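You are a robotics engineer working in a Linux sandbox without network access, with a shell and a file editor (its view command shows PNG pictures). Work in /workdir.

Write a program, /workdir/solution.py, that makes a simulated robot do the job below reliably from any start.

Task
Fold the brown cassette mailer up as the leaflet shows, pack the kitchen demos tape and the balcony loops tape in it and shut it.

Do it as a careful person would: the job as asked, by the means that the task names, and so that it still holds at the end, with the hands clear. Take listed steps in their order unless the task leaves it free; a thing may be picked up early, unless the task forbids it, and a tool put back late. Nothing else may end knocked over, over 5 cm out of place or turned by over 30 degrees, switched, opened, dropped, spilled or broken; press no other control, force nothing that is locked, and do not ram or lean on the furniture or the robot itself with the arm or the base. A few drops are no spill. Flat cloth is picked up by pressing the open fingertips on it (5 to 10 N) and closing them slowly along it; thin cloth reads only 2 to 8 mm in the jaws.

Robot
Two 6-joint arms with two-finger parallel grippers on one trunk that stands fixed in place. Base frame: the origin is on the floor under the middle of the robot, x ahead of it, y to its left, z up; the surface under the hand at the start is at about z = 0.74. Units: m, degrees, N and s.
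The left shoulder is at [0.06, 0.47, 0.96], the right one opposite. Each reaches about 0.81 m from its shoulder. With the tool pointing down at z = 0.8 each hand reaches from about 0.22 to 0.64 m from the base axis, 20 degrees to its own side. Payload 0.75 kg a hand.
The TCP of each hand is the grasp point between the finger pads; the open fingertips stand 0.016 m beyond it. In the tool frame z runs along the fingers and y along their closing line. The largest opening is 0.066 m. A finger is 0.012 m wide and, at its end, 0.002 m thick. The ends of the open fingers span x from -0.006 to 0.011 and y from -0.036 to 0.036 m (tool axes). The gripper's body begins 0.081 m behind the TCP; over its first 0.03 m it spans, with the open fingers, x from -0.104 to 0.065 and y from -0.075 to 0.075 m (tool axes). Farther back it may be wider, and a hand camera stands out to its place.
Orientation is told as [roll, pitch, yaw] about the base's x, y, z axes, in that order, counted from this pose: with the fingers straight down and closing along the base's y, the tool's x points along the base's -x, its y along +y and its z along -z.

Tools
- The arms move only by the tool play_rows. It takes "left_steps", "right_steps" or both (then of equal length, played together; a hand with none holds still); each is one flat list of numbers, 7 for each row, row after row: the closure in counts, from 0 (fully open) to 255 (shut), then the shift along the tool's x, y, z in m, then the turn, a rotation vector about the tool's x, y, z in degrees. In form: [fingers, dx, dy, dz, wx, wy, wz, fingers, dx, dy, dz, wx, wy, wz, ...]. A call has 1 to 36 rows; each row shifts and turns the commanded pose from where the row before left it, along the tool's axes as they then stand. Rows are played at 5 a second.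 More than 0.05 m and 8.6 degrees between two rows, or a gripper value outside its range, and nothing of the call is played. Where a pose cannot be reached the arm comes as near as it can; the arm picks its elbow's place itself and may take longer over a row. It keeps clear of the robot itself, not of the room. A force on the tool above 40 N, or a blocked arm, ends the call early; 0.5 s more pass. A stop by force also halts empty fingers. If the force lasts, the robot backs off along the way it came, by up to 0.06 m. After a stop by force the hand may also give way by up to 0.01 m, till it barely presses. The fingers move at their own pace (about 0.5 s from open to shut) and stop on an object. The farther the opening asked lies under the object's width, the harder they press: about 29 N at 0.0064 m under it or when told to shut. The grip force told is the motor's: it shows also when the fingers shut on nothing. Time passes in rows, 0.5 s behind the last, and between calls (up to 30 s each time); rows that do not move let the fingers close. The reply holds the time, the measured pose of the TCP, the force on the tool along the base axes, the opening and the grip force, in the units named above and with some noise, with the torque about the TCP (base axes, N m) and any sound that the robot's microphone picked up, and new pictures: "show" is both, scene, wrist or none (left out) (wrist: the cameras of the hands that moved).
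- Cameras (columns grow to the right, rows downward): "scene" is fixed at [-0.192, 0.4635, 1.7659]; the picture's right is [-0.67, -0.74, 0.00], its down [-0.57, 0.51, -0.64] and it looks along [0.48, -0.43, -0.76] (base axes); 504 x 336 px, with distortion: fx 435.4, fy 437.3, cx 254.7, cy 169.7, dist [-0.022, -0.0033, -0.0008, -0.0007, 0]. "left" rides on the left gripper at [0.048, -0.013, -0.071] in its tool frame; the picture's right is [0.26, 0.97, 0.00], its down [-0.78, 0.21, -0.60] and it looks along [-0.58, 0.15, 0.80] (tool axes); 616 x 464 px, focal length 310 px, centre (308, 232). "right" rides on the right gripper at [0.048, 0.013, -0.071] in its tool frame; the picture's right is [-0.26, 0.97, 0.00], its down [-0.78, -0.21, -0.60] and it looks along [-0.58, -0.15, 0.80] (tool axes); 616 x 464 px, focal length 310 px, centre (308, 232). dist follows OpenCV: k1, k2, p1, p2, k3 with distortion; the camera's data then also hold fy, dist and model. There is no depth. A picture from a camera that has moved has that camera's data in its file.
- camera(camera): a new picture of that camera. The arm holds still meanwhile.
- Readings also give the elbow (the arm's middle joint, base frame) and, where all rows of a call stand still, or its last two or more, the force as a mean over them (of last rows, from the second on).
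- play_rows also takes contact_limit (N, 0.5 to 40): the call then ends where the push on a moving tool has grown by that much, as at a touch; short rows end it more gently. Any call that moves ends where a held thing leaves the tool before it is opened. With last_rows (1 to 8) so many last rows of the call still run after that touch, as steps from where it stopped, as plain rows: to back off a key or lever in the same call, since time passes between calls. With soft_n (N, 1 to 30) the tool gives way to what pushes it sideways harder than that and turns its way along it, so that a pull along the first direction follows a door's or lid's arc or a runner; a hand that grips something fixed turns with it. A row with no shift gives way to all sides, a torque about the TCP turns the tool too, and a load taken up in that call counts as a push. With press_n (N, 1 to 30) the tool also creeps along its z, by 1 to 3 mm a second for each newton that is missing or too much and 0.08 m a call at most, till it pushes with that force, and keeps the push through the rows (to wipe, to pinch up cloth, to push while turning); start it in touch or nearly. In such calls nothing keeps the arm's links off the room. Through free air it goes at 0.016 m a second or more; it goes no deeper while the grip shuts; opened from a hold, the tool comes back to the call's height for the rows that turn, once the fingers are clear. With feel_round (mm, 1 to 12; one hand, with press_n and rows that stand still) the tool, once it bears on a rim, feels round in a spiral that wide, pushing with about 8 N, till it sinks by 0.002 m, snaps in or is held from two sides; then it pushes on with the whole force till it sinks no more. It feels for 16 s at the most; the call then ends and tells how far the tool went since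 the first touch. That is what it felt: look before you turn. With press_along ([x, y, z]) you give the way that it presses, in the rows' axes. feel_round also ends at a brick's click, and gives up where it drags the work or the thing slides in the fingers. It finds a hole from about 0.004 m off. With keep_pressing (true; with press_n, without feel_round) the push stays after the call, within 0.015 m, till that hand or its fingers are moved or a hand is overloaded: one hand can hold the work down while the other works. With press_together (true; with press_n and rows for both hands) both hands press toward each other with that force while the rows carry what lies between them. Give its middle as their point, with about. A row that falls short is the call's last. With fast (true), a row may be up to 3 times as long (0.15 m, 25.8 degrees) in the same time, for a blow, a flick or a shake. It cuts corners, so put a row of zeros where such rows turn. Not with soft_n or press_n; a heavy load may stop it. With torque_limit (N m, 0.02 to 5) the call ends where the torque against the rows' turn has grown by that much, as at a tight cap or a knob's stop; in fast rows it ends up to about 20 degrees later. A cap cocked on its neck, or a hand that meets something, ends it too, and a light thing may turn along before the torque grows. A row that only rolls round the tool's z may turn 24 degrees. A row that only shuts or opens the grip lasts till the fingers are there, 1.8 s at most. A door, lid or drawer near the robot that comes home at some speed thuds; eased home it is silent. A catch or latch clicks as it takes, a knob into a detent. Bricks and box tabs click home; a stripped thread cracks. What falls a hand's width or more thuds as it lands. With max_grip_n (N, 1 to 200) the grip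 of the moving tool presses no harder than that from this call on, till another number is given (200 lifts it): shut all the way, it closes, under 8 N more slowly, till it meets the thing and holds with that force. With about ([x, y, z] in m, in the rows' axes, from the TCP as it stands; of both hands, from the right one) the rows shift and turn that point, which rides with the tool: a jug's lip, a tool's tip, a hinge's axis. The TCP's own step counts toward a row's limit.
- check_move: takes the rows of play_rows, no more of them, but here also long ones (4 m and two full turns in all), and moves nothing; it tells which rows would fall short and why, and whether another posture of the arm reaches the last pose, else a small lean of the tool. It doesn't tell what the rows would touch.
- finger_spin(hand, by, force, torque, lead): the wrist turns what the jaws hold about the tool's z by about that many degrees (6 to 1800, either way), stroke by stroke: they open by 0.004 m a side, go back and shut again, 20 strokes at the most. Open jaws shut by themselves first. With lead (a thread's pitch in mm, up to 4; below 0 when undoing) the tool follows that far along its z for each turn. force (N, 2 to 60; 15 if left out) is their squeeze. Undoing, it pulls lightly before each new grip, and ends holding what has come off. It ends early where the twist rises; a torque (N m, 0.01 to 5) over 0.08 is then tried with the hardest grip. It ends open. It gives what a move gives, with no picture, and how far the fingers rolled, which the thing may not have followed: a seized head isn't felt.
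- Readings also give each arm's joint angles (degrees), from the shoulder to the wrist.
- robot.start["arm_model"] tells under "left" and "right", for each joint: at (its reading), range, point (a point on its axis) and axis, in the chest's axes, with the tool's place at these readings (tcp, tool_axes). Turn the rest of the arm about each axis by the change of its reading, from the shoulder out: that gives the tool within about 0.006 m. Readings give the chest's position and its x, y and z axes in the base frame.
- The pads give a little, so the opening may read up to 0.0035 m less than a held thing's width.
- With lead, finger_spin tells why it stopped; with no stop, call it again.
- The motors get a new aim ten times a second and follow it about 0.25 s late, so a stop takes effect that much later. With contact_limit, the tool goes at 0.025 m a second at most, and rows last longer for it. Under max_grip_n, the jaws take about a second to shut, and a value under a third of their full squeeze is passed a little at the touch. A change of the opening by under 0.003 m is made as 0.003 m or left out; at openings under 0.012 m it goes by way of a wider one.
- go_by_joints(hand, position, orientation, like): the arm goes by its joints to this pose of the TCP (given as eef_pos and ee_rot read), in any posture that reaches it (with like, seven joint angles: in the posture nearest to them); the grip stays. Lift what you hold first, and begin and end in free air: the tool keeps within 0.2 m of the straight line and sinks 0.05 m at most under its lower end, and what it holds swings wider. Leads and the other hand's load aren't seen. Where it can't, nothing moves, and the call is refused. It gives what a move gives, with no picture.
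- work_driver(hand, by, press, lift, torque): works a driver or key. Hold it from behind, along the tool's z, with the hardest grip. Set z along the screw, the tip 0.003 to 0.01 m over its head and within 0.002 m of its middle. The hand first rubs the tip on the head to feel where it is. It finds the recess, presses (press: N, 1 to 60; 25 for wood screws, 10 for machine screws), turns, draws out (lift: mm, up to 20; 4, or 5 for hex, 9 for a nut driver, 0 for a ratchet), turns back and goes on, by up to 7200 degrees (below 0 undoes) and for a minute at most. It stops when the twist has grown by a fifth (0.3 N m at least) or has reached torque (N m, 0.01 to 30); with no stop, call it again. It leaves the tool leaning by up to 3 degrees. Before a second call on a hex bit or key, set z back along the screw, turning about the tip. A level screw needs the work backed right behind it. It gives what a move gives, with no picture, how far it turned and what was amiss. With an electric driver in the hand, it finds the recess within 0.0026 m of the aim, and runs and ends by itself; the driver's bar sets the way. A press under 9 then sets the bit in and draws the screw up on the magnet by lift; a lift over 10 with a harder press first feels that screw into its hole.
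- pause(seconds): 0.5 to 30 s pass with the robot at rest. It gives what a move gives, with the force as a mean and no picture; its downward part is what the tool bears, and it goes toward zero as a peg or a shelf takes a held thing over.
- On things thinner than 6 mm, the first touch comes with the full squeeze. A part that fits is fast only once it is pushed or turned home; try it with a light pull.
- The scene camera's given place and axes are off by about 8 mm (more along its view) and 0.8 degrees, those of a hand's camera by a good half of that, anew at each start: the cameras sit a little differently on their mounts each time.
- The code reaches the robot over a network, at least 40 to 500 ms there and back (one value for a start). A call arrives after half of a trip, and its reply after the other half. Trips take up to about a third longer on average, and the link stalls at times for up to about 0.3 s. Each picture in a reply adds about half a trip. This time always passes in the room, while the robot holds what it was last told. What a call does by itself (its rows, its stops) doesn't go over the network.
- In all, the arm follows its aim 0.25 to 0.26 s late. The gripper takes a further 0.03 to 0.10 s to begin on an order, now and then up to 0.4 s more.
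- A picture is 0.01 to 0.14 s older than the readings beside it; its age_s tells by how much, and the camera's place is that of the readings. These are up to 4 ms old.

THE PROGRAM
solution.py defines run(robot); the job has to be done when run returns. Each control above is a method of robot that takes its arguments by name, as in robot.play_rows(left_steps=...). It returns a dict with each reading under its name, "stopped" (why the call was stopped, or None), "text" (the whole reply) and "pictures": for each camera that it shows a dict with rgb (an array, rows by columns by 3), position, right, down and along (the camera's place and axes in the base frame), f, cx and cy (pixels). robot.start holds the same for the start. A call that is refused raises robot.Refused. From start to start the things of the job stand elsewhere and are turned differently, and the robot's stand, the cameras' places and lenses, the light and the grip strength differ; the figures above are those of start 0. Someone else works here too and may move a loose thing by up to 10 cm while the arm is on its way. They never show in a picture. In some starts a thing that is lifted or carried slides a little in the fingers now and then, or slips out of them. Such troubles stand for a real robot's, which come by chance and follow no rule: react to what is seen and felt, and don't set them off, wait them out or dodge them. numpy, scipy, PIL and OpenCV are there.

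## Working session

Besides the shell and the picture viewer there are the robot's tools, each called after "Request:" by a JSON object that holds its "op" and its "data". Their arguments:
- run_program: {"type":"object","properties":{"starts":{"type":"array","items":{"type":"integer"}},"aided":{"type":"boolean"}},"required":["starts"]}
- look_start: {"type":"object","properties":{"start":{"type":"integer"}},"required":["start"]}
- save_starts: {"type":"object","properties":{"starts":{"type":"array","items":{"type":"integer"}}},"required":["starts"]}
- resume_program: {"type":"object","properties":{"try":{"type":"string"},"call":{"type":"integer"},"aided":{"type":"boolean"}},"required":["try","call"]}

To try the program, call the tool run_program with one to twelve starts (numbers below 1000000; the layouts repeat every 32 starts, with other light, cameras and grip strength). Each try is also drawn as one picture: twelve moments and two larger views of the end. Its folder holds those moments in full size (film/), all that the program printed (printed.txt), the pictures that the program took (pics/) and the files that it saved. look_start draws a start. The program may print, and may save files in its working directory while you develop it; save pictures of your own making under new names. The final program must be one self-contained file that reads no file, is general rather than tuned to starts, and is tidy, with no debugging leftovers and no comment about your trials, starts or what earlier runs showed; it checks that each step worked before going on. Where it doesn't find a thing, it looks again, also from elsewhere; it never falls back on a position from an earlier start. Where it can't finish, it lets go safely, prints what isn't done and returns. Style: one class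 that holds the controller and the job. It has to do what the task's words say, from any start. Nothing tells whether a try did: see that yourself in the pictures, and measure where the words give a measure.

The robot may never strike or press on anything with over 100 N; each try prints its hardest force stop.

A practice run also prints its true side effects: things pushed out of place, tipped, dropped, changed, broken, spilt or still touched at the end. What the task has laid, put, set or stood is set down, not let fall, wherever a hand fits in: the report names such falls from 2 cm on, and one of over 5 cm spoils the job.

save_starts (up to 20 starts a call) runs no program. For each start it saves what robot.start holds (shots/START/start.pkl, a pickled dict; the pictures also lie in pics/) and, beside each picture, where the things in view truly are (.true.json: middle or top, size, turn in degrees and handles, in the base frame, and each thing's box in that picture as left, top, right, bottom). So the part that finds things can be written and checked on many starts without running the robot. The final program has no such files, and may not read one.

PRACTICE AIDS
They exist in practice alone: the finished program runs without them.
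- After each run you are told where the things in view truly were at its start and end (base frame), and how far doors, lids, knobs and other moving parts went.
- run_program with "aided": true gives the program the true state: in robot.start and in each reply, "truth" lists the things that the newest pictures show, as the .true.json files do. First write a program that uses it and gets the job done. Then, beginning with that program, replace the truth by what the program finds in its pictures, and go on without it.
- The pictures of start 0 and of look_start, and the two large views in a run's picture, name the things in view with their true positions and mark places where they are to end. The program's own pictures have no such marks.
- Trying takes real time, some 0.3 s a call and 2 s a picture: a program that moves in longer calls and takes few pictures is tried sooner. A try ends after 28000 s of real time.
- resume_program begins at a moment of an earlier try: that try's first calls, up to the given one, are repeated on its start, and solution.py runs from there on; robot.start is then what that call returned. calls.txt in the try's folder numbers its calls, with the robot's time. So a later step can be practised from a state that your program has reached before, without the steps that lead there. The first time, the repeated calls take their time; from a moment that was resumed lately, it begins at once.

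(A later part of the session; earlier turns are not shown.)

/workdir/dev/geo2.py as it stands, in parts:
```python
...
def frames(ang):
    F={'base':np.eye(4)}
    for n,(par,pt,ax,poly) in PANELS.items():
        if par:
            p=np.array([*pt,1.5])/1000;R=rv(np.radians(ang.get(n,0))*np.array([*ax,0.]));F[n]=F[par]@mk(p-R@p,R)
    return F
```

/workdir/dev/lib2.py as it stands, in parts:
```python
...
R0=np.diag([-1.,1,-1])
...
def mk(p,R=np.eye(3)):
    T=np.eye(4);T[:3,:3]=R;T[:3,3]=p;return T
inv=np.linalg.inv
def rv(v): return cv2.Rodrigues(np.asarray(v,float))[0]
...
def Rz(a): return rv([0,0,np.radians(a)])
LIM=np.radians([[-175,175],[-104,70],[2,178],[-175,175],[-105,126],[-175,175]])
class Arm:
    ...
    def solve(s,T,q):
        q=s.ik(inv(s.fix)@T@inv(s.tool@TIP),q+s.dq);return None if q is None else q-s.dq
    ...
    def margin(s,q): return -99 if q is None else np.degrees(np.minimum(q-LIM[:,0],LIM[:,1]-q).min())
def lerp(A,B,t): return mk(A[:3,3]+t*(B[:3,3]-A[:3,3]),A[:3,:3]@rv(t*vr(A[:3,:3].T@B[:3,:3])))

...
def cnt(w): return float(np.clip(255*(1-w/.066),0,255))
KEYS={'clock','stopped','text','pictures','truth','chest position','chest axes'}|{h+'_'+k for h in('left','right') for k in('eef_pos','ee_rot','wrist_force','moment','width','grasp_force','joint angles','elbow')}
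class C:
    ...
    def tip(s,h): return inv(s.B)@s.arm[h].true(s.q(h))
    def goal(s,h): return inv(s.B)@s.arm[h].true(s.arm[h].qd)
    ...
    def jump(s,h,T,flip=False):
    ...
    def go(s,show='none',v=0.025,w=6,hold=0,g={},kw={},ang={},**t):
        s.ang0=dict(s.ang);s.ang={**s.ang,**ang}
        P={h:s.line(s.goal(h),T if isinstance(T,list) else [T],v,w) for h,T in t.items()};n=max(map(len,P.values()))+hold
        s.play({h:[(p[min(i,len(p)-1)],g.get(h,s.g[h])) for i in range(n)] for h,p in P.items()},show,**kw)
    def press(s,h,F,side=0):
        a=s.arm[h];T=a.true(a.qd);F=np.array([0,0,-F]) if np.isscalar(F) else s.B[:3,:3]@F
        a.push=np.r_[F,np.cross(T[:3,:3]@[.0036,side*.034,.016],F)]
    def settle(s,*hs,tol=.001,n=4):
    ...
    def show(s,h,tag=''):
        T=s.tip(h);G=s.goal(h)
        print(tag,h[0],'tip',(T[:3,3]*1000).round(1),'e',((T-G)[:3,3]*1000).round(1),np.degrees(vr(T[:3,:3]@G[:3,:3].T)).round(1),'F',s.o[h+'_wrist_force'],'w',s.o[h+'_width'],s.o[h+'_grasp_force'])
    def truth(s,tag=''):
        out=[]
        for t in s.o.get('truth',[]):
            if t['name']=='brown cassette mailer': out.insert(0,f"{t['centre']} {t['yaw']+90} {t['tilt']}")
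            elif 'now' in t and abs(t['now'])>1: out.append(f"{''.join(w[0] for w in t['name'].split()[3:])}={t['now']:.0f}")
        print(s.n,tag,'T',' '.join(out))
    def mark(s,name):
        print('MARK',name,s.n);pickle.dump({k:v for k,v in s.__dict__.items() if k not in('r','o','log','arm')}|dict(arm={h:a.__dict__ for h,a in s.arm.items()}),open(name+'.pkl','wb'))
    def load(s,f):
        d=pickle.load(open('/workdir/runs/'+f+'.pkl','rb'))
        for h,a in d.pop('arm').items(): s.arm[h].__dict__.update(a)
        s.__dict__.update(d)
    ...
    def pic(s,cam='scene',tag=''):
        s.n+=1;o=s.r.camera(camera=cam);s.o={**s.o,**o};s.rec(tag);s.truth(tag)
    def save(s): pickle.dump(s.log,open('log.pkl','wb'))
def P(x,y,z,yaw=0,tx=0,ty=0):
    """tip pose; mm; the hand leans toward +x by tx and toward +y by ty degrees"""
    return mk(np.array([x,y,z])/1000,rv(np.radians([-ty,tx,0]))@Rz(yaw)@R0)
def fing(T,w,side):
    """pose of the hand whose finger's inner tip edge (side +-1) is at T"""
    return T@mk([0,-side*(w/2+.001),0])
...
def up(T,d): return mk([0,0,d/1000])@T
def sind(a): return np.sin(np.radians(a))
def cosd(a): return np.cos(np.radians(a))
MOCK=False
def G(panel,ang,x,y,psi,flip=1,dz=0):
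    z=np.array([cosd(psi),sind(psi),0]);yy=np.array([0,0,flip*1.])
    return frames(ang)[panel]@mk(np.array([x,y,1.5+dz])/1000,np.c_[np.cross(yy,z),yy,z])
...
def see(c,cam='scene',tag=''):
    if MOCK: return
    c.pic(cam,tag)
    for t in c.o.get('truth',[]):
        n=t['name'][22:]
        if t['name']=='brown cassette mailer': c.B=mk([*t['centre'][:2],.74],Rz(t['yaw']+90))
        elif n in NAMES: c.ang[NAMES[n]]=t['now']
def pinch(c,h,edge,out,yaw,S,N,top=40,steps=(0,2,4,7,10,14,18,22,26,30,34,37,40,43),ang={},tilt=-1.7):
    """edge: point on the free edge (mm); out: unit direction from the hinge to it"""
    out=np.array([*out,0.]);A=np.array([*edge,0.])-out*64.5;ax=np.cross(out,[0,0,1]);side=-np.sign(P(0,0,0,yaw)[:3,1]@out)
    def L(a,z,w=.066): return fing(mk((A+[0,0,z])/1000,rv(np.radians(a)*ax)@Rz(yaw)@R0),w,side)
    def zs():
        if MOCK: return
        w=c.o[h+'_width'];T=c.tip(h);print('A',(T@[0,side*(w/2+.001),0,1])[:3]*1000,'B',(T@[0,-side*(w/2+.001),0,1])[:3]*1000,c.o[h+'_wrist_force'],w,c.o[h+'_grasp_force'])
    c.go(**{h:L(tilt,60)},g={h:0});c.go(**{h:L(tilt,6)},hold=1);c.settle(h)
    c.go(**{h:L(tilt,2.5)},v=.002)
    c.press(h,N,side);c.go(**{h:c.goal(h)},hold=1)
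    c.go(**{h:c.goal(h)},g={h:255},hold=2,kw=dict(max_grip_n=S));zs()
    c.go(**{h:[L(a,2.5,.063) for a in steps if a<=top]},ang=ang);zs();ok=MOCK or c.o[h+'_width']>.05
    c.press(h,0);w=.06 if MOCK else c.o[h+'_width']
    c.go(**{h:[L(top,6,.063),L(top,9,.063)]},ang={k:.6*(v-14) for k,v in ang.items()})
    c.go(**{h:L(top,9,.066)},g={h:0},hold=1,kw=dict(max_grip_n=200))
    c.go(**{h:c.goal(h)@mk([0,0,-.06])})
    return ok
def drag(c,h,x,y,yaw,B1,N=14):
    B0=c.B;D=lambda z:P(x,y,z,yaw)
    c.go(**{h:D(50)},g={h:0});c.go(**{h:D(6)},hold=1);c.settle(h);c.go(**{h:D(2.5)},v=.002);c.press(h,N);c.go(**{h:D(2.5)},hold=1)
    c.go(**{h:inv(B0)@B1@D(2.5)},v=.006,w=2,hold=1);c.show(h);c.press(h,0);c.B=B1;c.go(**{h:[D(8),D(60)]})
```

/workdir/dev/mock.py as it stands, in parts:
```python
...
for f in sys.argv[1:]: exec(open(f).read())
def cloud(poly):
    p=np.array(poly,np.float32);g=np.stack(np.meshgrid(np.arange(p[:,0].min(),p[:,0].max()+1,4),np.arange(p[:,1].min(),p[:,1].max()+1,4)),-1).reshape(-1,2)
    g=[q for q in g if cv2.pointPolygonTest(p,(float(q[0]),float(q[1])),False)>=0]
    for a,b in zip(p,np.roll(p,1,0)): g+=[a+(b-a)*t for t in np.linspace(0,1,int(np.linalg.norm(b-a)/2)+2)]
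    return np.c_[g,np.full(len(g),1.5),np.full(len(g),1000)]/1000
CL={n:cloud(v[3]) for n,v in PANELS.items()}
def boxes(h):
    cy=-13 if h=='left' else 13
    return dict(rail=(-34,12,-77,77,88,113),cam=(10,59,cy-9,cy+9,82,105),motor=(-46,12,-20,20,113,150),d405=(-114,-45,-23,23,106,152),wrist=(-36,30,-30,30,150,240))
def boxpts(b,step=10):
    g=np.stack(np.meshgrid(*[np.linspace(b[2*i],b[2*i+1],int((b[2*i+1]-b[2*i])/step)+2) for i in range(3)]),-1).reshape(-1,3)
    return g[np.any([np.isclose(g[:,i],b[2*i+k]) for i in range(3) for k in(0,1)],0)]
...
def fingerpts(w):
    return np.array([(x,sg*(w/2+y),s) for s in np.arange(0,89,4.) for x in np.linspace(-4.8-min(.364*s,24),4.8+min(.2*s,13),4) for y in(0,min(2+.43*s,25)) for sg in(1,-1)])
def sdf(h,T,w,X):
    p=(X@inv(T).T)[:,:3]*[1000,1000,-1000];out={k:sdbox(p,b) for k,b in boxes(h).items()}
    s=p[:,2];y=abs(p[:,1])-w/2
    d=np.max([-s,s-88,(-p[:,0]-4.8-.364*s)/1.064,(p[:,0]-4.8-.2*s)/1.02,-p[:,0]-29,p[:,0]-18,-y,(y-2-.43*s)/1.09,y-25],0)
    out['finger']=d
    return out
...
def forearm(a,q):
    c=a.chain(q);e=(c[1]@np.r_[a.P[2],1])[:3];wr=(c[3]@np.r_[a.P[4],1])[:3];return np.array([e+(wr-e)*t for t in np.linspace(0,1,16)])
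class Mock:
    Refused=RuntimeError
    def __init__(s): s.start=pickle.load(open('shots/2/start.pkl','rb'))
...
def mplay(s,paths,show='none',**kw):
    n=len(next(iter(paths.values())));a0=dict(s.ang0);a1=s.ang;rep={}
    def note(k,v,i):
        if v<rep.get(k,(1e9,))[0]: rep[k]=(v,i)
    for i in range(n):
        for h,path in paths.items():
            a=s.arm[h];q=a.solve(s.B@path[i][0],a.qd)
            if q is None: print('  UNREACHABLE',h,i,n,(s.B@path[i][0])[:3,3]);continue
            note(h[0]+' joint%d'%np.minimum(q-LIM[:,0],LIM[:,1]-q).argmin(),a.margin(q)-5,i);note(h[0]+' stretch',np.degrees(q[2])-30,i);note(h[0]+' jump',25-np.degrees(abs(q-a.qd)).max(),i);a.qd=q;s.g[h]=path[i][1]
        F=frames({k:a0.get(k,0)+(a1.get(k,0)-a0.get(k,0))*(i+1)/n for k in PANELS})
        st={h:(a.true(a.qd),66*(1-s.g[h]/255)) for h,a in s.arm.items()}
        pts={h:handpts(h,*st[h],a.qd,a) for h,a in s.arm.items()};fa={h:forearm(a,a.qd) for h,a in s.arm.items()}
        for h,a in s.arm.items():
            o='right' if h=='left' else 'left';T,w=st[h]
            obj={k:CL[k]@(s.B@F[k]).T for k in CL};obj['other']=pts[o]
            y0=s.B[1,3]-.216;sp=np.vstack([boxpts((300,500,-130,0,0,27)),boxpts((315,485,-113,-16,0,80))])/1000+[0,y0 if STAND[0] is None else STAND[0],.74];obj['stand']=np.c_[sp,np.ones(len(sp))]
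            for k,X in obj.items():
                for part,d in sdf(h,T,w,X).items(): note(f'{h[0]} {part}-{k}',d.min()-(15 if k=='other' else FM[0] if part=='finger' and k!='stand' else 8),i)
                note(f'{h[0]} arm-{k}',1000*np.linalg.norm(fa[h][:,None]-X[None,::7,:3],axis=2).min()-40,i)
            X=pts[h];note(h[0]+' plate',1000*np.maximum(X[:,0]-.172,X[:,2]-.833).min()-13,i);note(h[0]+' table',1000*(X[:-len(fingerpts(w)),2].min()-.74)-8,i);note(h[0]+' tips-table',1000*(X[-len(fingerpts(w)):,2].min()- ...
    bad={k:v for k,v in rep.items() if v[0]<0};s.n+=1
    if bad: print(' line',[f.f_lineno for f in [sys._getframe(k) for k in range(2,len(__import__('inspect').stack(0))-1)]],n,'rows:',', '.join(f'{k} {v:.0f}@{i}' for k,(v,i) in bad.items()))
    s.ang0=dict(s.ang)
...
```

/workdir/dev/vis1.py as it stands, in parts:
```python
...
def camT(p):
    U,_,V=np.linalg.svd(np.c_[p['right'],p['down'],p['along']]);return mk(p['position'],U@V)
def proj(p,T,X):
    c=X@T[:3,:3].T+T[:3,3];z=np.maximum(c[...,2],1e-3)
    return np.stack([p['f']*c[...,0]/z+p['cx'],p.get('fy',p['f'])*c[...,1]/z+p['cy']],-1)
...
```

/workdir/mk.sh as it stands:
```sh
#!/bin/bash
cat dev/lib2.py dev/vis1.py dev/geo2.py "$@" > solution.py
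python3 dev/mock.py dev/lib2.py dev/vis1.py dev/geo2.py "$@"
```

```bash
cd /workdir; python3 - <<'E'
s=open('dev/lib2.py').read()
i=s.index('def pinch(');j=s.index('def drag(')
s=s[:i]+'''def pinch(c,h,edge,out,yaw,S,N,L,rest,top,name,tilt=-1.7,leave=True):
    """edge: point on the free edge when flat (mm); out: unit direction from the hinge to it; L: panel length"""
    out=np.array([*out,0.]);d=64-L*cosd(rest);A=np.array([*edge,0.])-out*(L+d);ax=np.cross(out,[0,0,1]);side=-np.sign(P(0,0,0,yaw)[:3,1]@out)
    def Lp(a,z,w=.066): return fing(mk((A+[0,0,z])/1000,rv(np.radians(a)*ax)@Rz(yaw)@R0),w,side)
    def zs():
        if MOCK: return
        w=c.o[h+'_width'];T=c.tip(h);print('A',(T@[0,side*(w/2+.001),0,1])[:3]*1000,'B',(T@[0,-side*(w/2+.001),0,1])[:3]*1000,c.o[h+'_wrist_force'],w,c.o[h+'_grasp_force'])
    if np.linalg.norm((c.goal(h)-Lp(tilt,6))[:3,3])>.05: c.go(**{h:Lp(tilt,60)},g={h:0})
    c.go(**{h:Lp(tilt,6)},hold=1);c.settle(h)
    c.go(**{h:Lp(tilt,2.5)},v=.002)
    c.press(h,N,side);c.go(**{h:c.goal(h)},hold=1)
    lift=L*sind(rest)
    def aw(t):
        x,z=d+L*cosd(t),L*sind(t);r=np.hypot(x,z);return np.degrees(np.arctan2(z,x)-np.arcsin(.6*lift/r)),r/1000
    a1,w1=aw(top)
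    c.go(**{h:c.goal(h)},g={h:cnt(w1-.004)},hold=2,kw=dict(max_grip_n=S));zs()
    c.go(**{h:[Lp(a,2.5,.064+(w1-.064)*(a/a1)**2) for a in np.linspace(2,a1,int(a1/4)+1)]},ang={name:top},hold=1);zs()
    c.press(h,0);r=max(rest,.6*(top-14))
    c.go(**{h:Lp(a1,5,w1)})
    c.go(**{h:Lp(a1,5,.066)@mk([0,-side*.002,0])},g={h:0},hold=1,kw=dict(max_grip_n=200),ang={name:r})
    c.go(**{h:c.goal(h)@mk([0,0,-.03])})
'''+s[j:]
open('dev/lib2.py','w').write(s)
E
cat > dev/e14.py <<'E'
def run(robot):
    c=C(robot);c.load('014_start2/a');c.B=mk([.3238,.168,.74]);h='left'
    try:
        pinch(c,h,(76,126.8),(0,1),0,6,25,46.8,0,34,'bearL');see(c)
        pinch(c,h,(76,126.8),(0,1),0,7,25,46.8,c.ang['bearL'],60,'bearL');see(c)
        rest=c.ang['bearL'];c.mark('a')
        if rest<20: return
        E=lambda th,e,dz=0:G('bearL',dict(back=th,bearL=e),76,106,239,-1,dz)
        T=E(0,52);T[:3,3]=E(0,rest,2)[:3,3];A=T@mk([0,0,-.035])
        c.go(left=up(c.goal(h),120));c.jump(h,up(A,130),True);c.go(left=A,g={h:cnt(.028)},hold=1);c.settle(h);c.show(h);c.pic(h)
        c.go(left=T,v=.008,hold=1);c.show(h)
        c.go(left=[lerp(T,E(0,52),t) for t in(.01,.2,.5,1)],g={h:255},hold=1,ang=dict(bearL=52));c.show(h);c.pic()
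        for tt in((5,20,45),(60,70,90),(110,125,138)):
            es=np.interp(tt,[0,20,45,70,90,110,138],[52,46,35,15,0,-14,-26])
            c.go(left=[E(t,e) for t,e in zip(tt,es)],w=4,ang=dict(back=tt[-1],bearL=es[-1]));c.show(h);c.pic()
        c.go(left=[E(115,-16),E(90,-8)],w=5,ang=dict(back=90,bearL=-8));c.pic()
        B1=mk([.44,.2,.74]);T=inv(c.B)@B1@E(90,-8)
        c.go(left=[up(E(90,-8),4),up(T,4),T],v=.012,hold=1);c.B=B1
        c.go(left=c.goal(h),g={h:cnt(.02)},hold=2);c.go(left=c.goal(h)@mk([0,0,-.06]));see(c);c.go(left=up(c.goal(h),150));see(c,h)
        c.mark('b')
    finally: c.save()
E
./mk.sh dev/e14.py
```

```text
  jump left [ 48.  34.  75. -27. 100.  48.] [   9.   31.   85. -145.  -96.  169.]
 line [12] 5 rows: l finger-bearL -2@0
```

Request:
{"op": "resume_program", "data": {"try": "014_start2", "call": 20, "aided": true}}

```text
start 2: the program ran to its end; ended at 103 s after 42 calls; force stops 0; side effects: none; picture: runs/029_start2/film.png
truly, at the start (base frame, m): brown cassette mailer middle [0.336, 0.035, 0.741], turned -94.0 degrees; kitchen demos tape middle [0.395, -0.265, 0.784], turned -97.0 degrees; brown cassette mailer inside top [0.34, 0.035, 0.743], turned -94.0 degrees; balcony loops tape middle [0.386, -0.344, 0.784], turned -97.0 degrees; tape stand middle [0.39, -0.304, 0.753], turned -97.0 degrees; brown cassette mailer front wall middle [0.255, 0.041, 0.741], turned to 0.0 degrees (shut 90.0, open 0.0); brown cassette mailer right inner wall middle [0.324, -0.141, 0.741], turned to 0.0 degrees (shut 90.0, open 0.0); brown cassette mailer right front ear middle [0.249, -0.062, 0.741], turned to -0.0 degrees (shut 90.0, open 0.0); brown cassette mailer right wall top middle [0.326, -0.109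, 0.741], turned to 0.0 degrees (shut 90.0, open 0.0); brown cassette mailer right outer wall middle [0.328, -0.077, 0.741], turned to -0.0 degrees (shut 90.0, open 0.0); brown cassette mailer back wall middle [0.417, 0.03, 0.741], turned to -0.0 degrees (shut 90.0, open 0.0); brown cassette mailer left front ear middle [0.263, 0.144, 0.741], turned to -0.0 degrees (shut 90.0, open 0.0); brown cassette mailer right back ear middle [0.409, -0.073, 0.741], turned to 0.0 degrees (shut 90.0, open 0.0); brown cassette mailer left outer wall middle [0.344, 0.148, 0.741], turned to -0.0 degrees (shut 90.0, open 0.0); brown cassette mailer left wall top middle [0.346, 0.18, 0.741], turned to 0.0 degrees (shut 90.0, open 0.0); brown cassette mailer left back ear middle [0.423, 0.133, 0.741], turned to 0.0 degrees (shut 90.0, open 0.0)
truly, at the end (base frame, m): brown cassette mailer middle [0.439, 0.199, 0.741], turned -89.0 degrees; kitchen demos tape middle [0.395, -0.265, 0.784], turned -97.0 degrees; brown cassette mailer inside top [0.443, 0.199, 0.743], turned -89.0 degrees; balcony loops tape middle [0.386, -0.344, 0.784], turned -97.0 degrees; brown cassette mailer left lid wing middle [0.533, 0.293, 0.842], turned to 0.2 degrees (shut 90.0, open 0.0); brown cassette mailer tuck flap middle [0.564, 0.2, 0.912], turned to -0.0 degrees (shut 90.0, open 0.0); brown cassette mailer left back ear middle [0.501, 0.302, 0.767], turned to 0.3 degrees (shut 90.0, open 0.0); brown cassette mailer lid middle [0.534, 0.2, 0.842], turned to 0.1 degrees (shut 90.0, open 0.0); brown cassette mailer back wall middle [0.503, 0.2, 0.768], turned to 67.0 degrees (shut 90.0, open 0.0); tape stand middle [0.39, -0.304, 0.753], turned -97.0 degrees; brown cassette mailer right lid wing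 middle [0.536, 0.107, 0.842], turned to 0.1 degrees (shut 90.0, open 0.0); brown cassette mailer front wall middle [0.358, 0.198, 0.742], turned to 1.0 degrees (shut 90.0, open 0.0); brown cassette mailer right back ear middle [0.504, 0.097, 0.767], turned to -1.2 degrees (shut 90.0, open 0.0); brown cassette mailer right outer wall middle [0.441, 0.086, 0.742], turned to 0.1 degrees (shut 90.0, open 0.0); brown cassette mailer right front ear middle [0.36, 0.095, 0.742], turned to 0.4 degrees (shut 90.0, open 0.0); brown cassette mailer right wall top middle [0.441, 0.054, 0.742], turned to 0.0 degrees (shut 90.0, open 0.0)
truly, parts that move: brown cassette mailer front wall turns from 90 (shut) to 0 (open) degrees: 0 at the start, 0 to 1 on the way, 1 at the end; brown cassette mailer right inner wall turns from 90 (shut) to 0 (open) degrees: 0 at the start, 0 to 0 on the way, 0 at the end; brown cassette mailer right front ear turns from 90 (shut) to 0 (open) degrees: -0 at the start, -0 to 0.4 on the way, 0.4 at the end; brown cassette mailer right wall top turns from 90 (shut) to 0 (open) degrees: 0 at the start, 0 to 0 on the way, 0 at the end; brown cassette mailer right outer wall turns from 90 (shut) to 0 (open) degrees: -0 at the start, -0 to 0.6 on the way, 0.1 at the end; brown cassette mailer back wall turns from 90 (shut) to 0 (open) degrees: -0 at the start, -0 to 137.1 on the way, 67 at the end; brown cassette mailer left front ear turns from 90 (shut) to 0 (open) degrees: -0 at the start, -0 to 0.5 on the way, 0.5 at the end; brown cassette mailer right back ear turns from 90 (shut) to 0 (open) degrees: 0 at the start, -2.1 to 0.1 on the way, -1.2 at the end
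A [75.03 63.39  2.  ] B [ 74.94 129.54  -0.47] [5.7, -3.9, 24.1] 0.0642 7.8
A [74.76 65.3   2.61] B [ 74.61 121.15  28.37] [-1.0, 1.8, 18.0] 0.0595 2.5
30  T [0.324, 0.169, 0.742] 0.0 0 lbe=12
A [76.38 61.48  1.97] B [ 75.95 127.13  -0.6 ] [3.6, -3.9, 19.3] 0.0637 9.2
A [75.22 64.17  2.78] B [ 75.03 108.24  37.49] [0.6, 1.7, 16.0] 0.0541 0.0
40  T [0.323, 0.165, 0.742] 0.0 0 lbe=30
MARK a 40
 l tip [ 94.5 119.4  39.4] e [ 0.5 -0.6 -0.5] [-0.  -0.2  0. ] F [1.3, 0.6, 0.9] w 0.0281 0.0
45  T [0.323, 0.165, 0.742] 0.0 0 lbe=30
 l tip [ 76.3 100.6  17.4] e [ 0.3 -0.9  1.2] [ 0.1 -0.3  0.3] F [2.0, 0.7, 1.8] w 0.0281 0.1
 l tip [75.6 94.8 22.9] e [-0.4 -1.2  0.9] [-0.2  0.1  0.2] F [-2.3, -0.3, -2.6] w 0.0018 32.9
48  T [0.322, 0.164, 0.742] 0.0 0 lbe=51
 l tip [ 58.3 101.4  28.7] e [-0.3  0.1  0. ] [0.  0.2 0.4] F [5.1, 0.1, -2.4] w 0.0018 32.8
50  T [0.323, 0.164, 0.742] 1.0 0 lbe=35 bw=44
 l tip [ 53.  105.6  25.6] e [ 0.5 -0.4  0.6] [-0.   0.5  0.5] F [-3.1, -0.1, 4.1] w 0.0018 32.6
52  T [0.322, 0.164, 0.742] 0.0 1 bw=88
 l tip [ 42.8 103.   25.9] e [ 0.1 -0.4  0.2] [0.1 0.4 0.3] F [3.1, 1.6, -1.6] w 0.0018 33.2
54  T [0.322, 0.164, 0.741] 0.0 0 lbe=-26 bw=137 rbe=-2
56  T [0.323, 0.164, 0.742] 0.0 0 lbe=-8 bw=90 rbe=-1
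60  T [0.439, 0.199, 0.741] 1.0 0 bw=67
62  T [0.439, 0.199, 0.741] 1.0 0 bw=67 rbe=-1
MARK b 62
```

View /workdir/runs/029_start2/film.png

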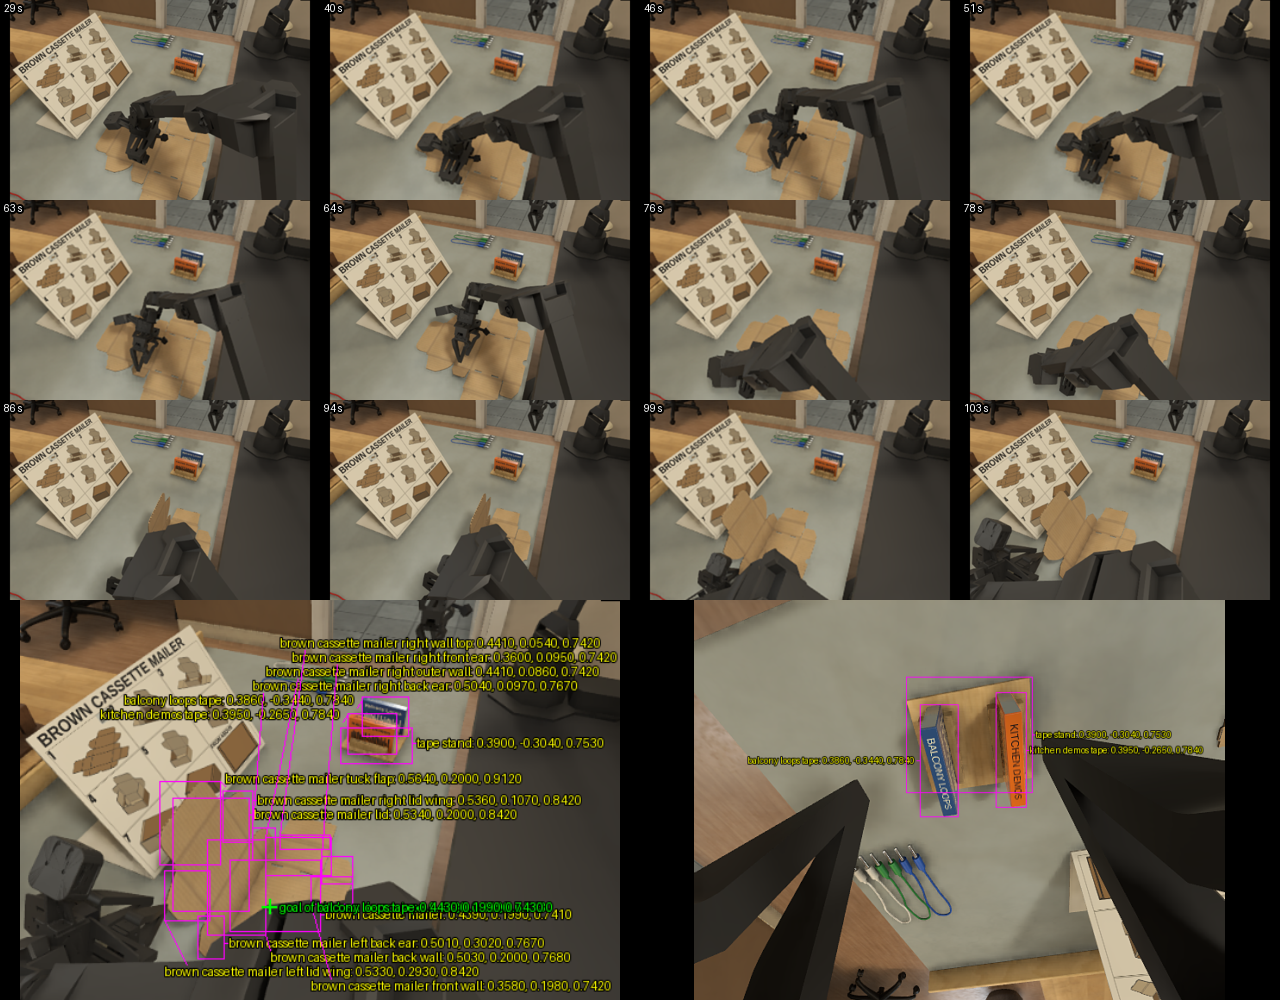

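```bash
cd /workdir; tail -22 runs/029_start2/calls.txt | cut -c1-150; python3 - <<'E'
import pickle,numpy as np
L=pickle.load(open('runs/029_start2/log.pkl','rb'))
for l in L[-16:]:
    o=l['o'];print(l['n'],o['clock'],o['left_wrist_force'],o['left_moment'],o['left_width'],[(t['name'][22:],t['now']) for t in o.get('truth',[]) if 'now' in t and abs(t['now'])>1])
E
grep -h " T " runs/027_start2/printed.txt; grep -n "front" runs/027_start2/calls.txt | head -0; tail -32 runs/027_start2/calls.txt | cut -c1-100
```

```text
41 66.0 s play_rows
42 70.8 s go_by_joints
43 72.9 s play_rows
44 74.0 s play_rows
45 74.2 s camera
46 76.2 s play_rows
47 77.9 s play_rows
48 78.1 s camera
49 81.6 s play_rows
50 81.8 s camera
51 85.8 s play_rows
52 86.0 s camera
53 90.0 s play_rows
54 90.2 s camera
55 93.5 s play_rows
56 93.7 s camera
57 97.3 s play_rows
58 98.8 s play_rows
59 100.1 s play_rows
60 100.3 s camera
61 102.5 s play_rows
62 102.8 s camera
47 77.9 [-2.3, -0.3, -2.6] [-0.03, -0.2, 0.1] 0.0018 [('left back ear', 51.2)]
48 77.9 [-2.3, -0.3, -2.6] [-0.03, -0.2, 0.1] 0.0018 [('left back ear', 51.2)]
49 81.6 [5.1, 0.1, -2.4] [-0.06, 0.33, -0.15] 0.0018 [('left back ear', 34.6), ('back wall', 43.5)]
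50 81.6 [5.1, 0.1, -2.4] [-0.06, 0.33, -0.15] 0.0018 [('left back ear', 34.7), ('back wall', 43.6)]
51 85.8 [-3.1, -0.1, 4.1] [0.1, 0.17, 0.11] 0.0018 [('back wall', 87.4)]
52 85.8 [-3.1, -0.1, 4.1] [0.1, 0.17, 0.11] 0.0018 [('back wall', 87.6)]
53 90.0 [3.1, 1.6, -1.6] [-0.37, 0.23, -0.23] 0.0018 [('left back ear', -25.7), ('back wall', 137.0), ('right back ear', -1.5)]
54 90.0 [3.1, 1.6, -1.6] [-0.37, 0.23, -0.23] 0.0018 [('left back ear', -25.7), ('back wall', 137.1), ('right back ear', -2.1)]
55 93.5 [-3.8, -0.5, 0.9] [0.16, -0.03, 0.08] 0.0018 [('left back ear', -8.0), ('back wall', 89.6), ('right back ear', -1.2)]
56 93.5 [-3.8, -0.5, 0.9] [0.16, -0.03, 0.08] 0.0018 [('left back ear', -8.1), ('back wall', 89.5), ('right back ear', -1.2)]
57 97.3 [-5.2, -0.6, 3.4] [-0.09, 0.14, -0.05] 0.0018 [('left back ear', -7.3), ('back wall', 88.9), ('right back ear', -1.2)]
58 98.8 [-4.4, 0.0, 3.1] [0.0, -0.03, 0.03] 0.0198 [('left back ear', -1.1), ('back wall', 69.0), ('right back ear', -1.2)]
59 100.1 [-1.4, -0.8, -3.8] [0.07, -0.1, 0.12] 0.0198 [('back wall', 67.0), ('right back ear', -1.2)]
60 100.1 [-1.4, -0.8, -3.8] [0.07, -0.1, 0.12] 0.0198 [('back wall', 67.0)]
61 102.5 [-0.1, -0.7, -3.2] [0.04, -0.08, 0.11] 0.0198 [('back wall', 67.0)]
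62 102.5 [-0.1, -0.7, -3.2] [0.04, -0.08, 0.11] 0.0198 [('back wall', 67.0), ('right back ear', -1.2)]
82  T [0.396, 0.25, 0.741] -3.0 0 fw=22
89  T [0.421, 0.269, 0.742] -7.0 0 fw=22
90  T [0.421, 0.269, 0.742] -7.0 0 fw=22
95  T [0.422, 0.267, 0.742] -7.0 0 fw=88
99  T [0.423, 0.268, 0.742] -7.0 0 fw=44
104  T [0.423, 0.265, 0.743] -8.0 1 fw=113
108  T [0.424, 0.266, 0.742] -7.0 0 fw=67
113  T [0.425, 0.265, 0.743] -7.0 1 fw=133 bw=1
117  T [0.436, 0.266, 0.781] -8.0 12 fw=89 bw=3 l=2
87 125.6 s play_rows
88 127.2 s play_rows
89 127.3 s camera
90 127.6 s camera
91 130.5 s play_rows
92 132.0 s play_rows
93 133.5 s play_rows
94 139.1 s play_rows
95 139.3 s camera
96 141.2 s play_rows
97 142.9 s play_rows
98 144.5 s play_rows
99 144.7 s camera
100 147.1 s play_rows
101 148.6 s play_rows
102 150.3 s play_rows
103 155.9 s play_rows
104 156.1 s camera
105 176.9 s pause
106 178.6 s play_rows
107 180.3 s play_rows
108 181.8 s play_rows
109 182.0 s camera
110 184.5 s play_rows
111 186.1 s play_rows
112 187.8 s play_rows
113 193.3 s play_rows
114 193.5 s camera
115 195.5 s play_rows
116 197.0 s play_rows
117 198.5 s play_rows
118 198.7 s camera
```

```bash
cd /workdir; python3 - <<'E'
import pickle,numpy as np,glob
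for f in sorted(glob.glob('runs/0*/log.pkl')):
    try: L=pickle.load(open(f,'rb'))
    except Exception as e: continue
    S={}
    for l in L:
        o=l['o'] if isinstance(l,dict) and 'o' in l else None
        if not o: continue
        for t in o.get('truth',[]):
            if 'now' in t:
                s=S.setdefault(t['name'][22:],[])
                if not s or abs(s[-1][1]-t['now'])>.25: s.append((o['clock'],t['now']))
    for k,s in S.items():
        if max(abs(v) for _,v in s)>12: print(f[5:8],k,' '.join(f'{v:.1f}@{t:.0f}' for t,v in s))
E
```

```text
007 left wall top 0.0@2 2.0@32 8.6@34 12.3@36 13.6@38 -1.3@40
007 left inner wall 0.0@4 1.9@32 8.8@34 13.2@36 27.4@38 8.1@40
020 left inner wall -0.0@33 -0.5@56 6.2@59 12.4@60 35.2@62 12.8@64
022 back wall 0.0@33 12.1@48 0.4@50
023 back wall 0.0@33 0.4@45 12.1@47 0.0@49
025 front wall 0.0@30 3.6@59 1.8@61 3.0@62 8.1@82 5.3@84 6.5@85 49.9@98 34.3@100 22.1@101
026 front wall 22.1@106 9.8@108 16.7@109 8.1@124 16.5@126 7.1@163 16.4@164
027 front wall 22.1@104 41.6@134 87.8@139 74.0@141 44.2@143 43.0@150 113.1@156 99.2@179 67.0@180 66.5@188 132.9@193 119.3@196 83.1@197 88.6@198
029 left back ear -0.0@30 34.9@42 12.1@43 11.6@48 64.5@60 30.1@62 51.2@78 34.6@82 0.3@86 -25.7@90 -8.0@94 -7.3@97 -1.1@99 0.3@100
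029 back wall 0.0@30 43.5@82 87.4@86 137.0@90 89.6@94 88.9@97 69.0@99 67.0@100
```

```bash
cd /workdir; cat >> dev/lib2.py <<'E'
def fromlog(c,run,n,g={}):
    l=[l for l in pickle.load(open(f'/workdir/runs/{run}/log.pkl','rb')) if l['n']==n][-1]
    c.n=n;c.B=l['B'];c.ang=l['ang'];c.cmd=l['cmd'];c.g.update(g)
    for h,a in c.arm.items(): a.qd=l['qd'][h]
E
cat > dev/e15.py <<'E'
def run(robot):
    c=C(robot);c.load('029_start2/a');fromlog(c,'029_start2',54,dict(left=255));h='left'
    try:
        E=lambda th,dz=0:G('bearL',dict(back=th,bearL=np.interp(th,[0,20,45,70,90,110,138,160],[52,46,35,15,0,-14,-26,-26])),76,106,239,-1,dz)
        def test(top):
            c.go(left=[E(t) for t in np.linspace(top,80,6)],w=6,ang=dict(back=80,bearL=7));c.go(left=c.goal(h),g={h:cnt(.03)},hold=4);c.truth('open')
            if not MOCK: c.r.pause(seconds=10)
            c.pic();c.go(left=c.goal(h),g={h:255},hold=2)
        if not MOCK: c.r.pause(seconds=30);c.r.pause(seconds=30)
        test(138)
        c.go(left=[E(t) for t in np.linspace(80,150,8)],w=6,hold=2,ang=dict(back=150,bearL=-26));c.truth('top')
        test(150)
    finally: c.save()
E
./mk.sh dev/e15.py
```

```text
 line [11] 20 rows: l finger-bearL -3@10
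 line [6, 12] 16 rows: l finger-bearL -1@9
```

Request:
{"op": "resume_program", "data": {"try": "029_start2", "call": 54, "aided": true}}

```text
start 2: the program ran to its end; ended at 193 s after 13 calls; force stops 0; side effects: tape mailer left back ear is still touched; picture: runs/030_start2/film.png
truly, at the start (base frame, m): brown cassette mailer middle [0.336, 0.035, 0.741], turned -94.0 degrees; kitchen demos tape middle [0.395, -0.265, 0.784], turned -97.0 degrees; brown cassette mailer inside top [0.34, 0.035, 0.743], turned -94.0 degrees; balcony loops tape middle [0.386, -0.344, 0.784], turned -97.0 degrees; tape stand middle [0.39, -0.304, 0.753], turned -97.0 degrees; brown cassette mailer front wall middle [0.255, 0.041, 0.741], turned to 0.0 degrees (shut 90.0, open 0.0); brown cassette mailer right inner wall middle [0.324, -0.141, 0.741], turned to 0.0 degrees (shut 90.0, open 0.0); brown cassette mailer right front ear middle [0.249, -0.062, 0.741], turned to -0.0 degrees (shut 90.0, open 0.0); brown cassette mailer right wall top middle [0.326, -0.109, 0.741], turned to 0.0 degrees (shut 90.0, open 0.0); brown cassette mailer right outer wall middle [0.328, -0.077, 0.741], turned to -0.0 degrees (shut 90.0, open 0.0); brown cassette mailer back wall middle [0.417, 0.03, 0.741], turned to -0.0 degrees (shut 90.0, open 0.0); brown cassette mailer left front ear middle [0.263, 0.144, 0.741], turned to -0.0 degrees (shut 90.0, open 0.0); brown cassette mailer right back ear middle [0.409, -0.073, 0.741], turned to 0.0 degrees (shut 90.0, open 0.0); brown cassette mailer left outer wall middle [0.344, 0.148, 0.741], turned to -0.0 degrees (shut 90.0, open 0.0); brown cassette mailer left wall top middle [0.346, 0.18, 0.741], turned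 to 0.0 degrees (shut 90.0, open 0.0); brown cassette mailer left back ear middle [0.423, 0.133, 0.741], turned to 0.0 degrees (shut 90.0, open 0.0)
truly, at the end (base frame, m): brown cassette mailer middle [0.336, 0.153, 0.742], turned -79.0 degrees; kitchen demos tape middle [0.395, -0.265, 0.784], turned -97.0 degrees; balcony loops tape middle [0.386, -0.344, 0.784], turned -97.0 degrees; brown cassette mailer left back ear middle [0.375, 0.265, 0.769], turned to -2.7 degrees (shut 90.0, open 0.0); brown cassette mailer left outer wall middle [0.316, 0.263, 0.742], turned to 0.7 degrees (shut 90.0, open 0.0); brown cassette mailer left wall top middle [0.31, 0.295, 0.743], turned to 1.2 degrees (shut 90.0, open 0.0); brown cassette mailer left lid wing middle [0.39, 0.257, 0.849], turned to 0.2 degrees (shut 90.0, open 0.0); brown cassette mailer left inner wall middle [0.304, 0.326, 0.744], turned to 1.2 degrees (shut 90.0, open 0.0); brown cassette mailer back wall middle [0.393, 0.163, 0.77], turned to 79.3 degrees (shut 90.0, open 0.0); brown cassette mailer lid middle [0.407, 0.166, 0.849], turned to 0.9 degrees (shut 90.0, open 0.0); brown cassette mailer front wall middle [0.256, 0.138, 0.742], turned to 1.1 degrees (shut 90.0, open 0.0); brown cassette mailer tuck flap middle [0.42, 0.168, 0.924], turned to 0.0 degrees (shut 90.0, open 0.0); brown cassette mailer right back ear middle [0.412, 0.062, 0.769], turned to -1.1 degrees (shut 90.0, open 0.0); brown cassette mailer right lid wing middle [0.424, 0.074, 0.849], turned to 0.0 degrees (shut 90.0, open 0.0); brown cassette mailer right outer wall middle [0.357, 0.042, 0.742], turned to 0.1 degrees (shut 90.0, open 0.0); tape stand middle [0.39, -0.304, 0.753], turned -97.0 degrees
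truly, parts that move: brown cassette mailer front wall turns from 90 (shut) to 0 (open) degrees: 0 at the start, 0 to 1.3 on the way, 1.1 at the end; brown cassette mailer right inner wall turns from 90 (shut) to 0 (open) degrees: 0 at the start, 0 to 0 on the way, 0 at the end; brown cassette mailer right front ear turns from 90 (shut) to 0 (open) degrees: -0 at the start, -0 to 0.3 on the way, 0.3 at the end; brown cassette mailer right wall top turns from 90 (shut) to 0 (open) degrees: 0 at the start, 0 to 0 on the way, 0 at the end; brown cassette mailer right outer wall turns from 90 (shut) to 0 (open) degrees: -0 at the start, -0 to 0.2 on the way, 0.1 at the end; brown cassette mailer back wall turns from 90 (shut) to 0 (open) degrees: -0 at the start, -0 to 142 on the way, 79.3 at the end; brown cassette mailer left front ear turns from 90 (shut) to 0 (open) degrees: -0 at the start, -0 to 0.5 on the way, 0.5 at the end; brown cassette mailer right back ear turns from 90 (shut) to 0 (open) degrees: 0 at the start, -10.2 to 0.1 on the way, -1.1 at the end
56 open T [0.327, 0.16, 0.741] 4.0 0 lbe=3 bw=79
57  T [0.327, 0.16, 0.741] 4.0 0 lbe=3 bw=79 fw=1 rbe=-1
59 top T [0.318, 0.164, 0.743] -2.0 1 lbe=-22 bw=142 fw=1 rbe=-10
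61 open T [0.337, 0.153, 0.742] 10.0 0 lbe=-2 lwt=1 liw=1 bw=79 l=1 fw=1 rbe=-1
62  T [0.337, 0.153, 0.742] 10.0 0 lbe=-2 lwt=1 liw=1 bw=79 l=1 fw=1 rbe=-1
```

```bash
cd /workdir; cat > dev/chk.py <<'E'
"""static feasibility scores for searches"""
import sys,itertools
for f in('lib2','vis1','geo2'): exec(open(f'/workdir/dev/{f}.py').read())
src=open('/workdir/dev/mock.py').read();exec(src[src.index('def cloud'):src.index('class Mock')].replace('+1,4)','+1,9)').replace('/2)+2','/5)+2'))
ARM={h:Arm(h) for h in('left','right')};_hp={}
def hp(h,w):
    k=(h,round(w))
    if k not in _hp:
        a=np.vstack([boxpts(b,16) for b in boxes(h).values()]);f=fingerpts(w)[::1]
        f=f[np.isin(f[:,2],[0,12,28,44,60,76,88])];_hp[k]=[np.c_[p*[.001,.001,-.001],np.ones(len(p))] for p in(a,f)]
    return _hp[k]
def branch(h,T,flip):
    a=ARM[h]
    for q4 in(0,-2,2):
        q=a.solve(T,np.array([0,.5,2,q4,-1.5 if flip else 1.5,0]))
        if q is None: return None
        q[[3,5]]=(q[[3,5]]+np.pi)%(2*np.pi)-np.pi
        if (q[4]<0)==flip: return q
    q=q.copy();q[3]+=np.pi;q[4]*=-1;q[5]+=np.pi;q[[3,5]]=(q[[3,5]]+np.pi)%(2*np.pi)-np.pi;return q
def score(h,B,path,flip=False,touch=(),other=None,stand=None,geo=True,q=None):
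    """path: list of (tip pose in box frame, opening mm, angles[, B]); returns margins (>0 is fine)"""
    a=ARM[h];m={}
    def note(k,v): m[k]=min(m.get(k,1e9),v)
    for i,(T,w,ang,*b) in enumerate(path):
        Bi=b[0] if b else B;T=Bi@T;q1=branch(h,T,flip) if q is None else a.solve(T,q)
        if q1 is None: return {'reach':-50-100*np.linalg.norm(T[:3,3]-.2158*T[:3,2]-a.P[1])}
        q=q1;note('joint%d'%np.minimum(q-LIM[:,0],LIM[:,1]-q).argmin(),a.margin(q)-5);note('stretch',(np.degrees(q[2])-35)/1.5);note('sing',abs(np.degrees(q[4]))-12)
        note('fold',160-np.degrees(q[2]))
        body,fg=[p@T.T for p in hp(h,w)];X=np.vstack([body,fg])
        note('plate',1000*np.maximum(X[:,0]-.172,X[:,2]-.833).min()-13);note('table',1000*(body[:,2].min()-.74)-6);note('ftable',1000*(fg[len(fg)//7:,2].min()-.74)+3)
        if not geo: continue
        F=frames(ang);fa=forearm(a,q)
        for nm,ks in(('touch',touch),('panel',[k for k in CL if k not in touch])):
            if not ks: continue
            X=np.vstack([CL[k]@(Bi@F[k]).T for k in ks]);ids=np.concatenate([[k]*len(CL[k]) for k in ks])
            for part,d in sdf(h,T,w,X).items():
                if not(part=='finger' and nm=='touch'): note(part+'-'+ids[d.argmin()],d.min()-(2 if part=='finger' else 5))
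            note('arm',1000*np.linalg.norm(fa[:,None]-X[None,::5,:3],axis=2).min()-40)
        for nm,X in(('other',other),('stand',stand)):
            if X is not None:
                note(nm,min(d.min() for d in sdf(h,T,w,X).values())-(15 if nm=='other' else 8));note('arm-'+nm,1000*np.linalg.norm(fa[:,None]-X[None,::3,:3],axis=2).min()-45)
    m['q']=q
    return m
def worst(m,n=4): return ', '.join(f'{k} {v:.0f}' for k,v in sorted(((k,v) for k,v in m.items() if k!='q'),key=lambda t:t[1])[:n])
def mn(m): return min(v for k,v in m.items() if k!='q')
def soft(m): return -4*np.log(sum(np.exp(-np.clip(v,-200,200)/4) for k,v in m.items() if k!='q'))
def cloudof(h,T,w): return np.vstack([p@T.T for p in hp(h,w)])
def standpts(ky=-.05):
    sp=np.vstack([boxpts((280,540,-105,28,0,27),20),boxpts((290,530,-90,12,0,80),20)])/1000+[0,ky,.74];return np.c_[sp,np.ones(len(sp))]
def BB(x,y,yaw=0): return mk([x,y,.74],Rz(yaw))
def search(f,lo,hi,n=150,it=250,seed=0,x0=None):
    r=np.random.default_rng(seed);lo,hi=np.array(lo,float),np.array(hi,float)
    c=[lo+(hi-lo)*r.random(len(lo)) for _ in range(n)]+([np.array(x0,float)] if x0 is not None else []);v=[soft(f(x)) for x in c];x=c[int(np.argmax(v))];b=max(v);sg=.15
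    for i in range(it):
        y=np.clip(x+sg*(hi-lo)*r.normal(size=len(lo))*(r.random(len(lo))<.5),lo,hi);s=soft(f(y))
        if s>b: x,b=y,s;sg=min(sg*1.4,.2)
        else: sg=max(sg*.95,.015)
    return x,f(x)
E
cat > dev/t19.py <<'E'
exec(open('/workdir/dev/chk.py').read())
def f(p,back,flip,fl):
    x,y,yaw,psi,e0,e1,e2,e3=p;ths=[0,22,45,68,90,110,130];es=np.interp(ths,[0,45,90,130],[e0,e1,e2,e3])
    path=[]
    for t,e in zip(ths,es):
        ang=dict(back=back,front=t,fearL=e);path.append((G('fearL',ang,-76,106,psi,fl),28 if t in(0,90) else 3,ang))
    return score('left',BB(x,y,yaw),path,flip,('fearL',))
for back,xr in((80,(.32,.46)),(0,(.31,.335))):
  for flip,fl in((False,1),(False,-1),(True,1),(True,-1)):
    x,m=search(lambda p:f(p,back,flip,fl),[xr[0],.19,-35,-75,40,0,-30,-35],[xr[1],.26,20,-30,62,60,50,40],60,150)
    print(back,flip,fl,x.round(2),worst(m),flush=True)
E
time python3 dev/t19.py
```

```text
80 False 1 [  0.36   0.26  18.92 -75.    62.    16.1   39.17 -32.79] joint5 -31, plate -28, table -17, cam-innerL -11
80 False -1 [  0.46   0.22 -27.94 -40.84  62.    36.11 -11.68 -35.  ] finger-outerL 15, finger-front 16, joint1 19, ftable 20
80 True 1 [  0.41   0.25 -28.71 -54.7   58.21  46.12 -10.11 -35.  ] finger-outerL 14, finger-front 18, table 18, ftable 19
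80 True -1 [  0.46   0.25  17.13 -44.78  62.    49.34 -16.78 -21.81] fold 7, plate 7, sing 9, table 14
0 False 1 [  0.34   0.26 -35.   -30.    52.02  58.91  42.27  40.  ] joint5 -49, table -34, plate -30, rail-bearL -2
0 False -1 [  0.34   0.26 -35.   -44.45  54.56  52.04  -3.76 -30.24] fold 11, finger-outerL 15, table 15, finger-front 16
0 True 1 [  0.33   0.23 -35.   -58.44  50.84  42.97  -7.01 -30.96] table 11, plate 13, finger-outerL 14, ftable 16
0 True -1 [  0.33   0.23  16.65 -65.12  55.72  29.8    2.68 -11.86] joint5 -41, plate -41, table -41, fold -11
real	0m45.895s
user	0m44.796s
sys	0m0.116s
```

```bash
cd /workdir; cat > dev/t20.py <<'E'
for f in('lib2','vis1','geo2'): exec(open(f'/workdir/dev/{f}.py').read())
tiles=[]
for s in range(32):
    try: st=pickle.load(open(f'shots/{s}/start.pkl','rb'))
    except Exception: continue
    p=st['pictures']['scene'];res=.004
    xs=np.arange(.78,.1,-res);ys=np.arange(.62,-.46,-res)
    X=np.stack([*np.meshgrid(xs,ys,indexing='ij'),np.full((len(xs),len(ys)),.74)],-1)
    uv=proj(p,inv(camT(p)),X).astype(np.float32)-.5
    im=cv2.remap(p['rgb'],uv[...,0],uv[...,1],cv2.INTER_LINEAR)
    px=lambda x,y:(int((.62-y)/res),int((.78-x)/res))
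    cv2.rectangle(im,px(.58,.45),px(.2,-.02),(255,0,0),1);cv2.putText(im,str(s),(2,14),0,.5,(255,255,0),1)
    tiles.append(im)
while len(tiles)%6: tiles.append(0*tiles[0])
cv2.imwrite('m.png',np.vstack([np.hstack(tiles[i:i+6]) for i in range(0,len(tiles),6)])[...,::-1])
E
python3 dev/t20.py
```

```text
(no output)
```

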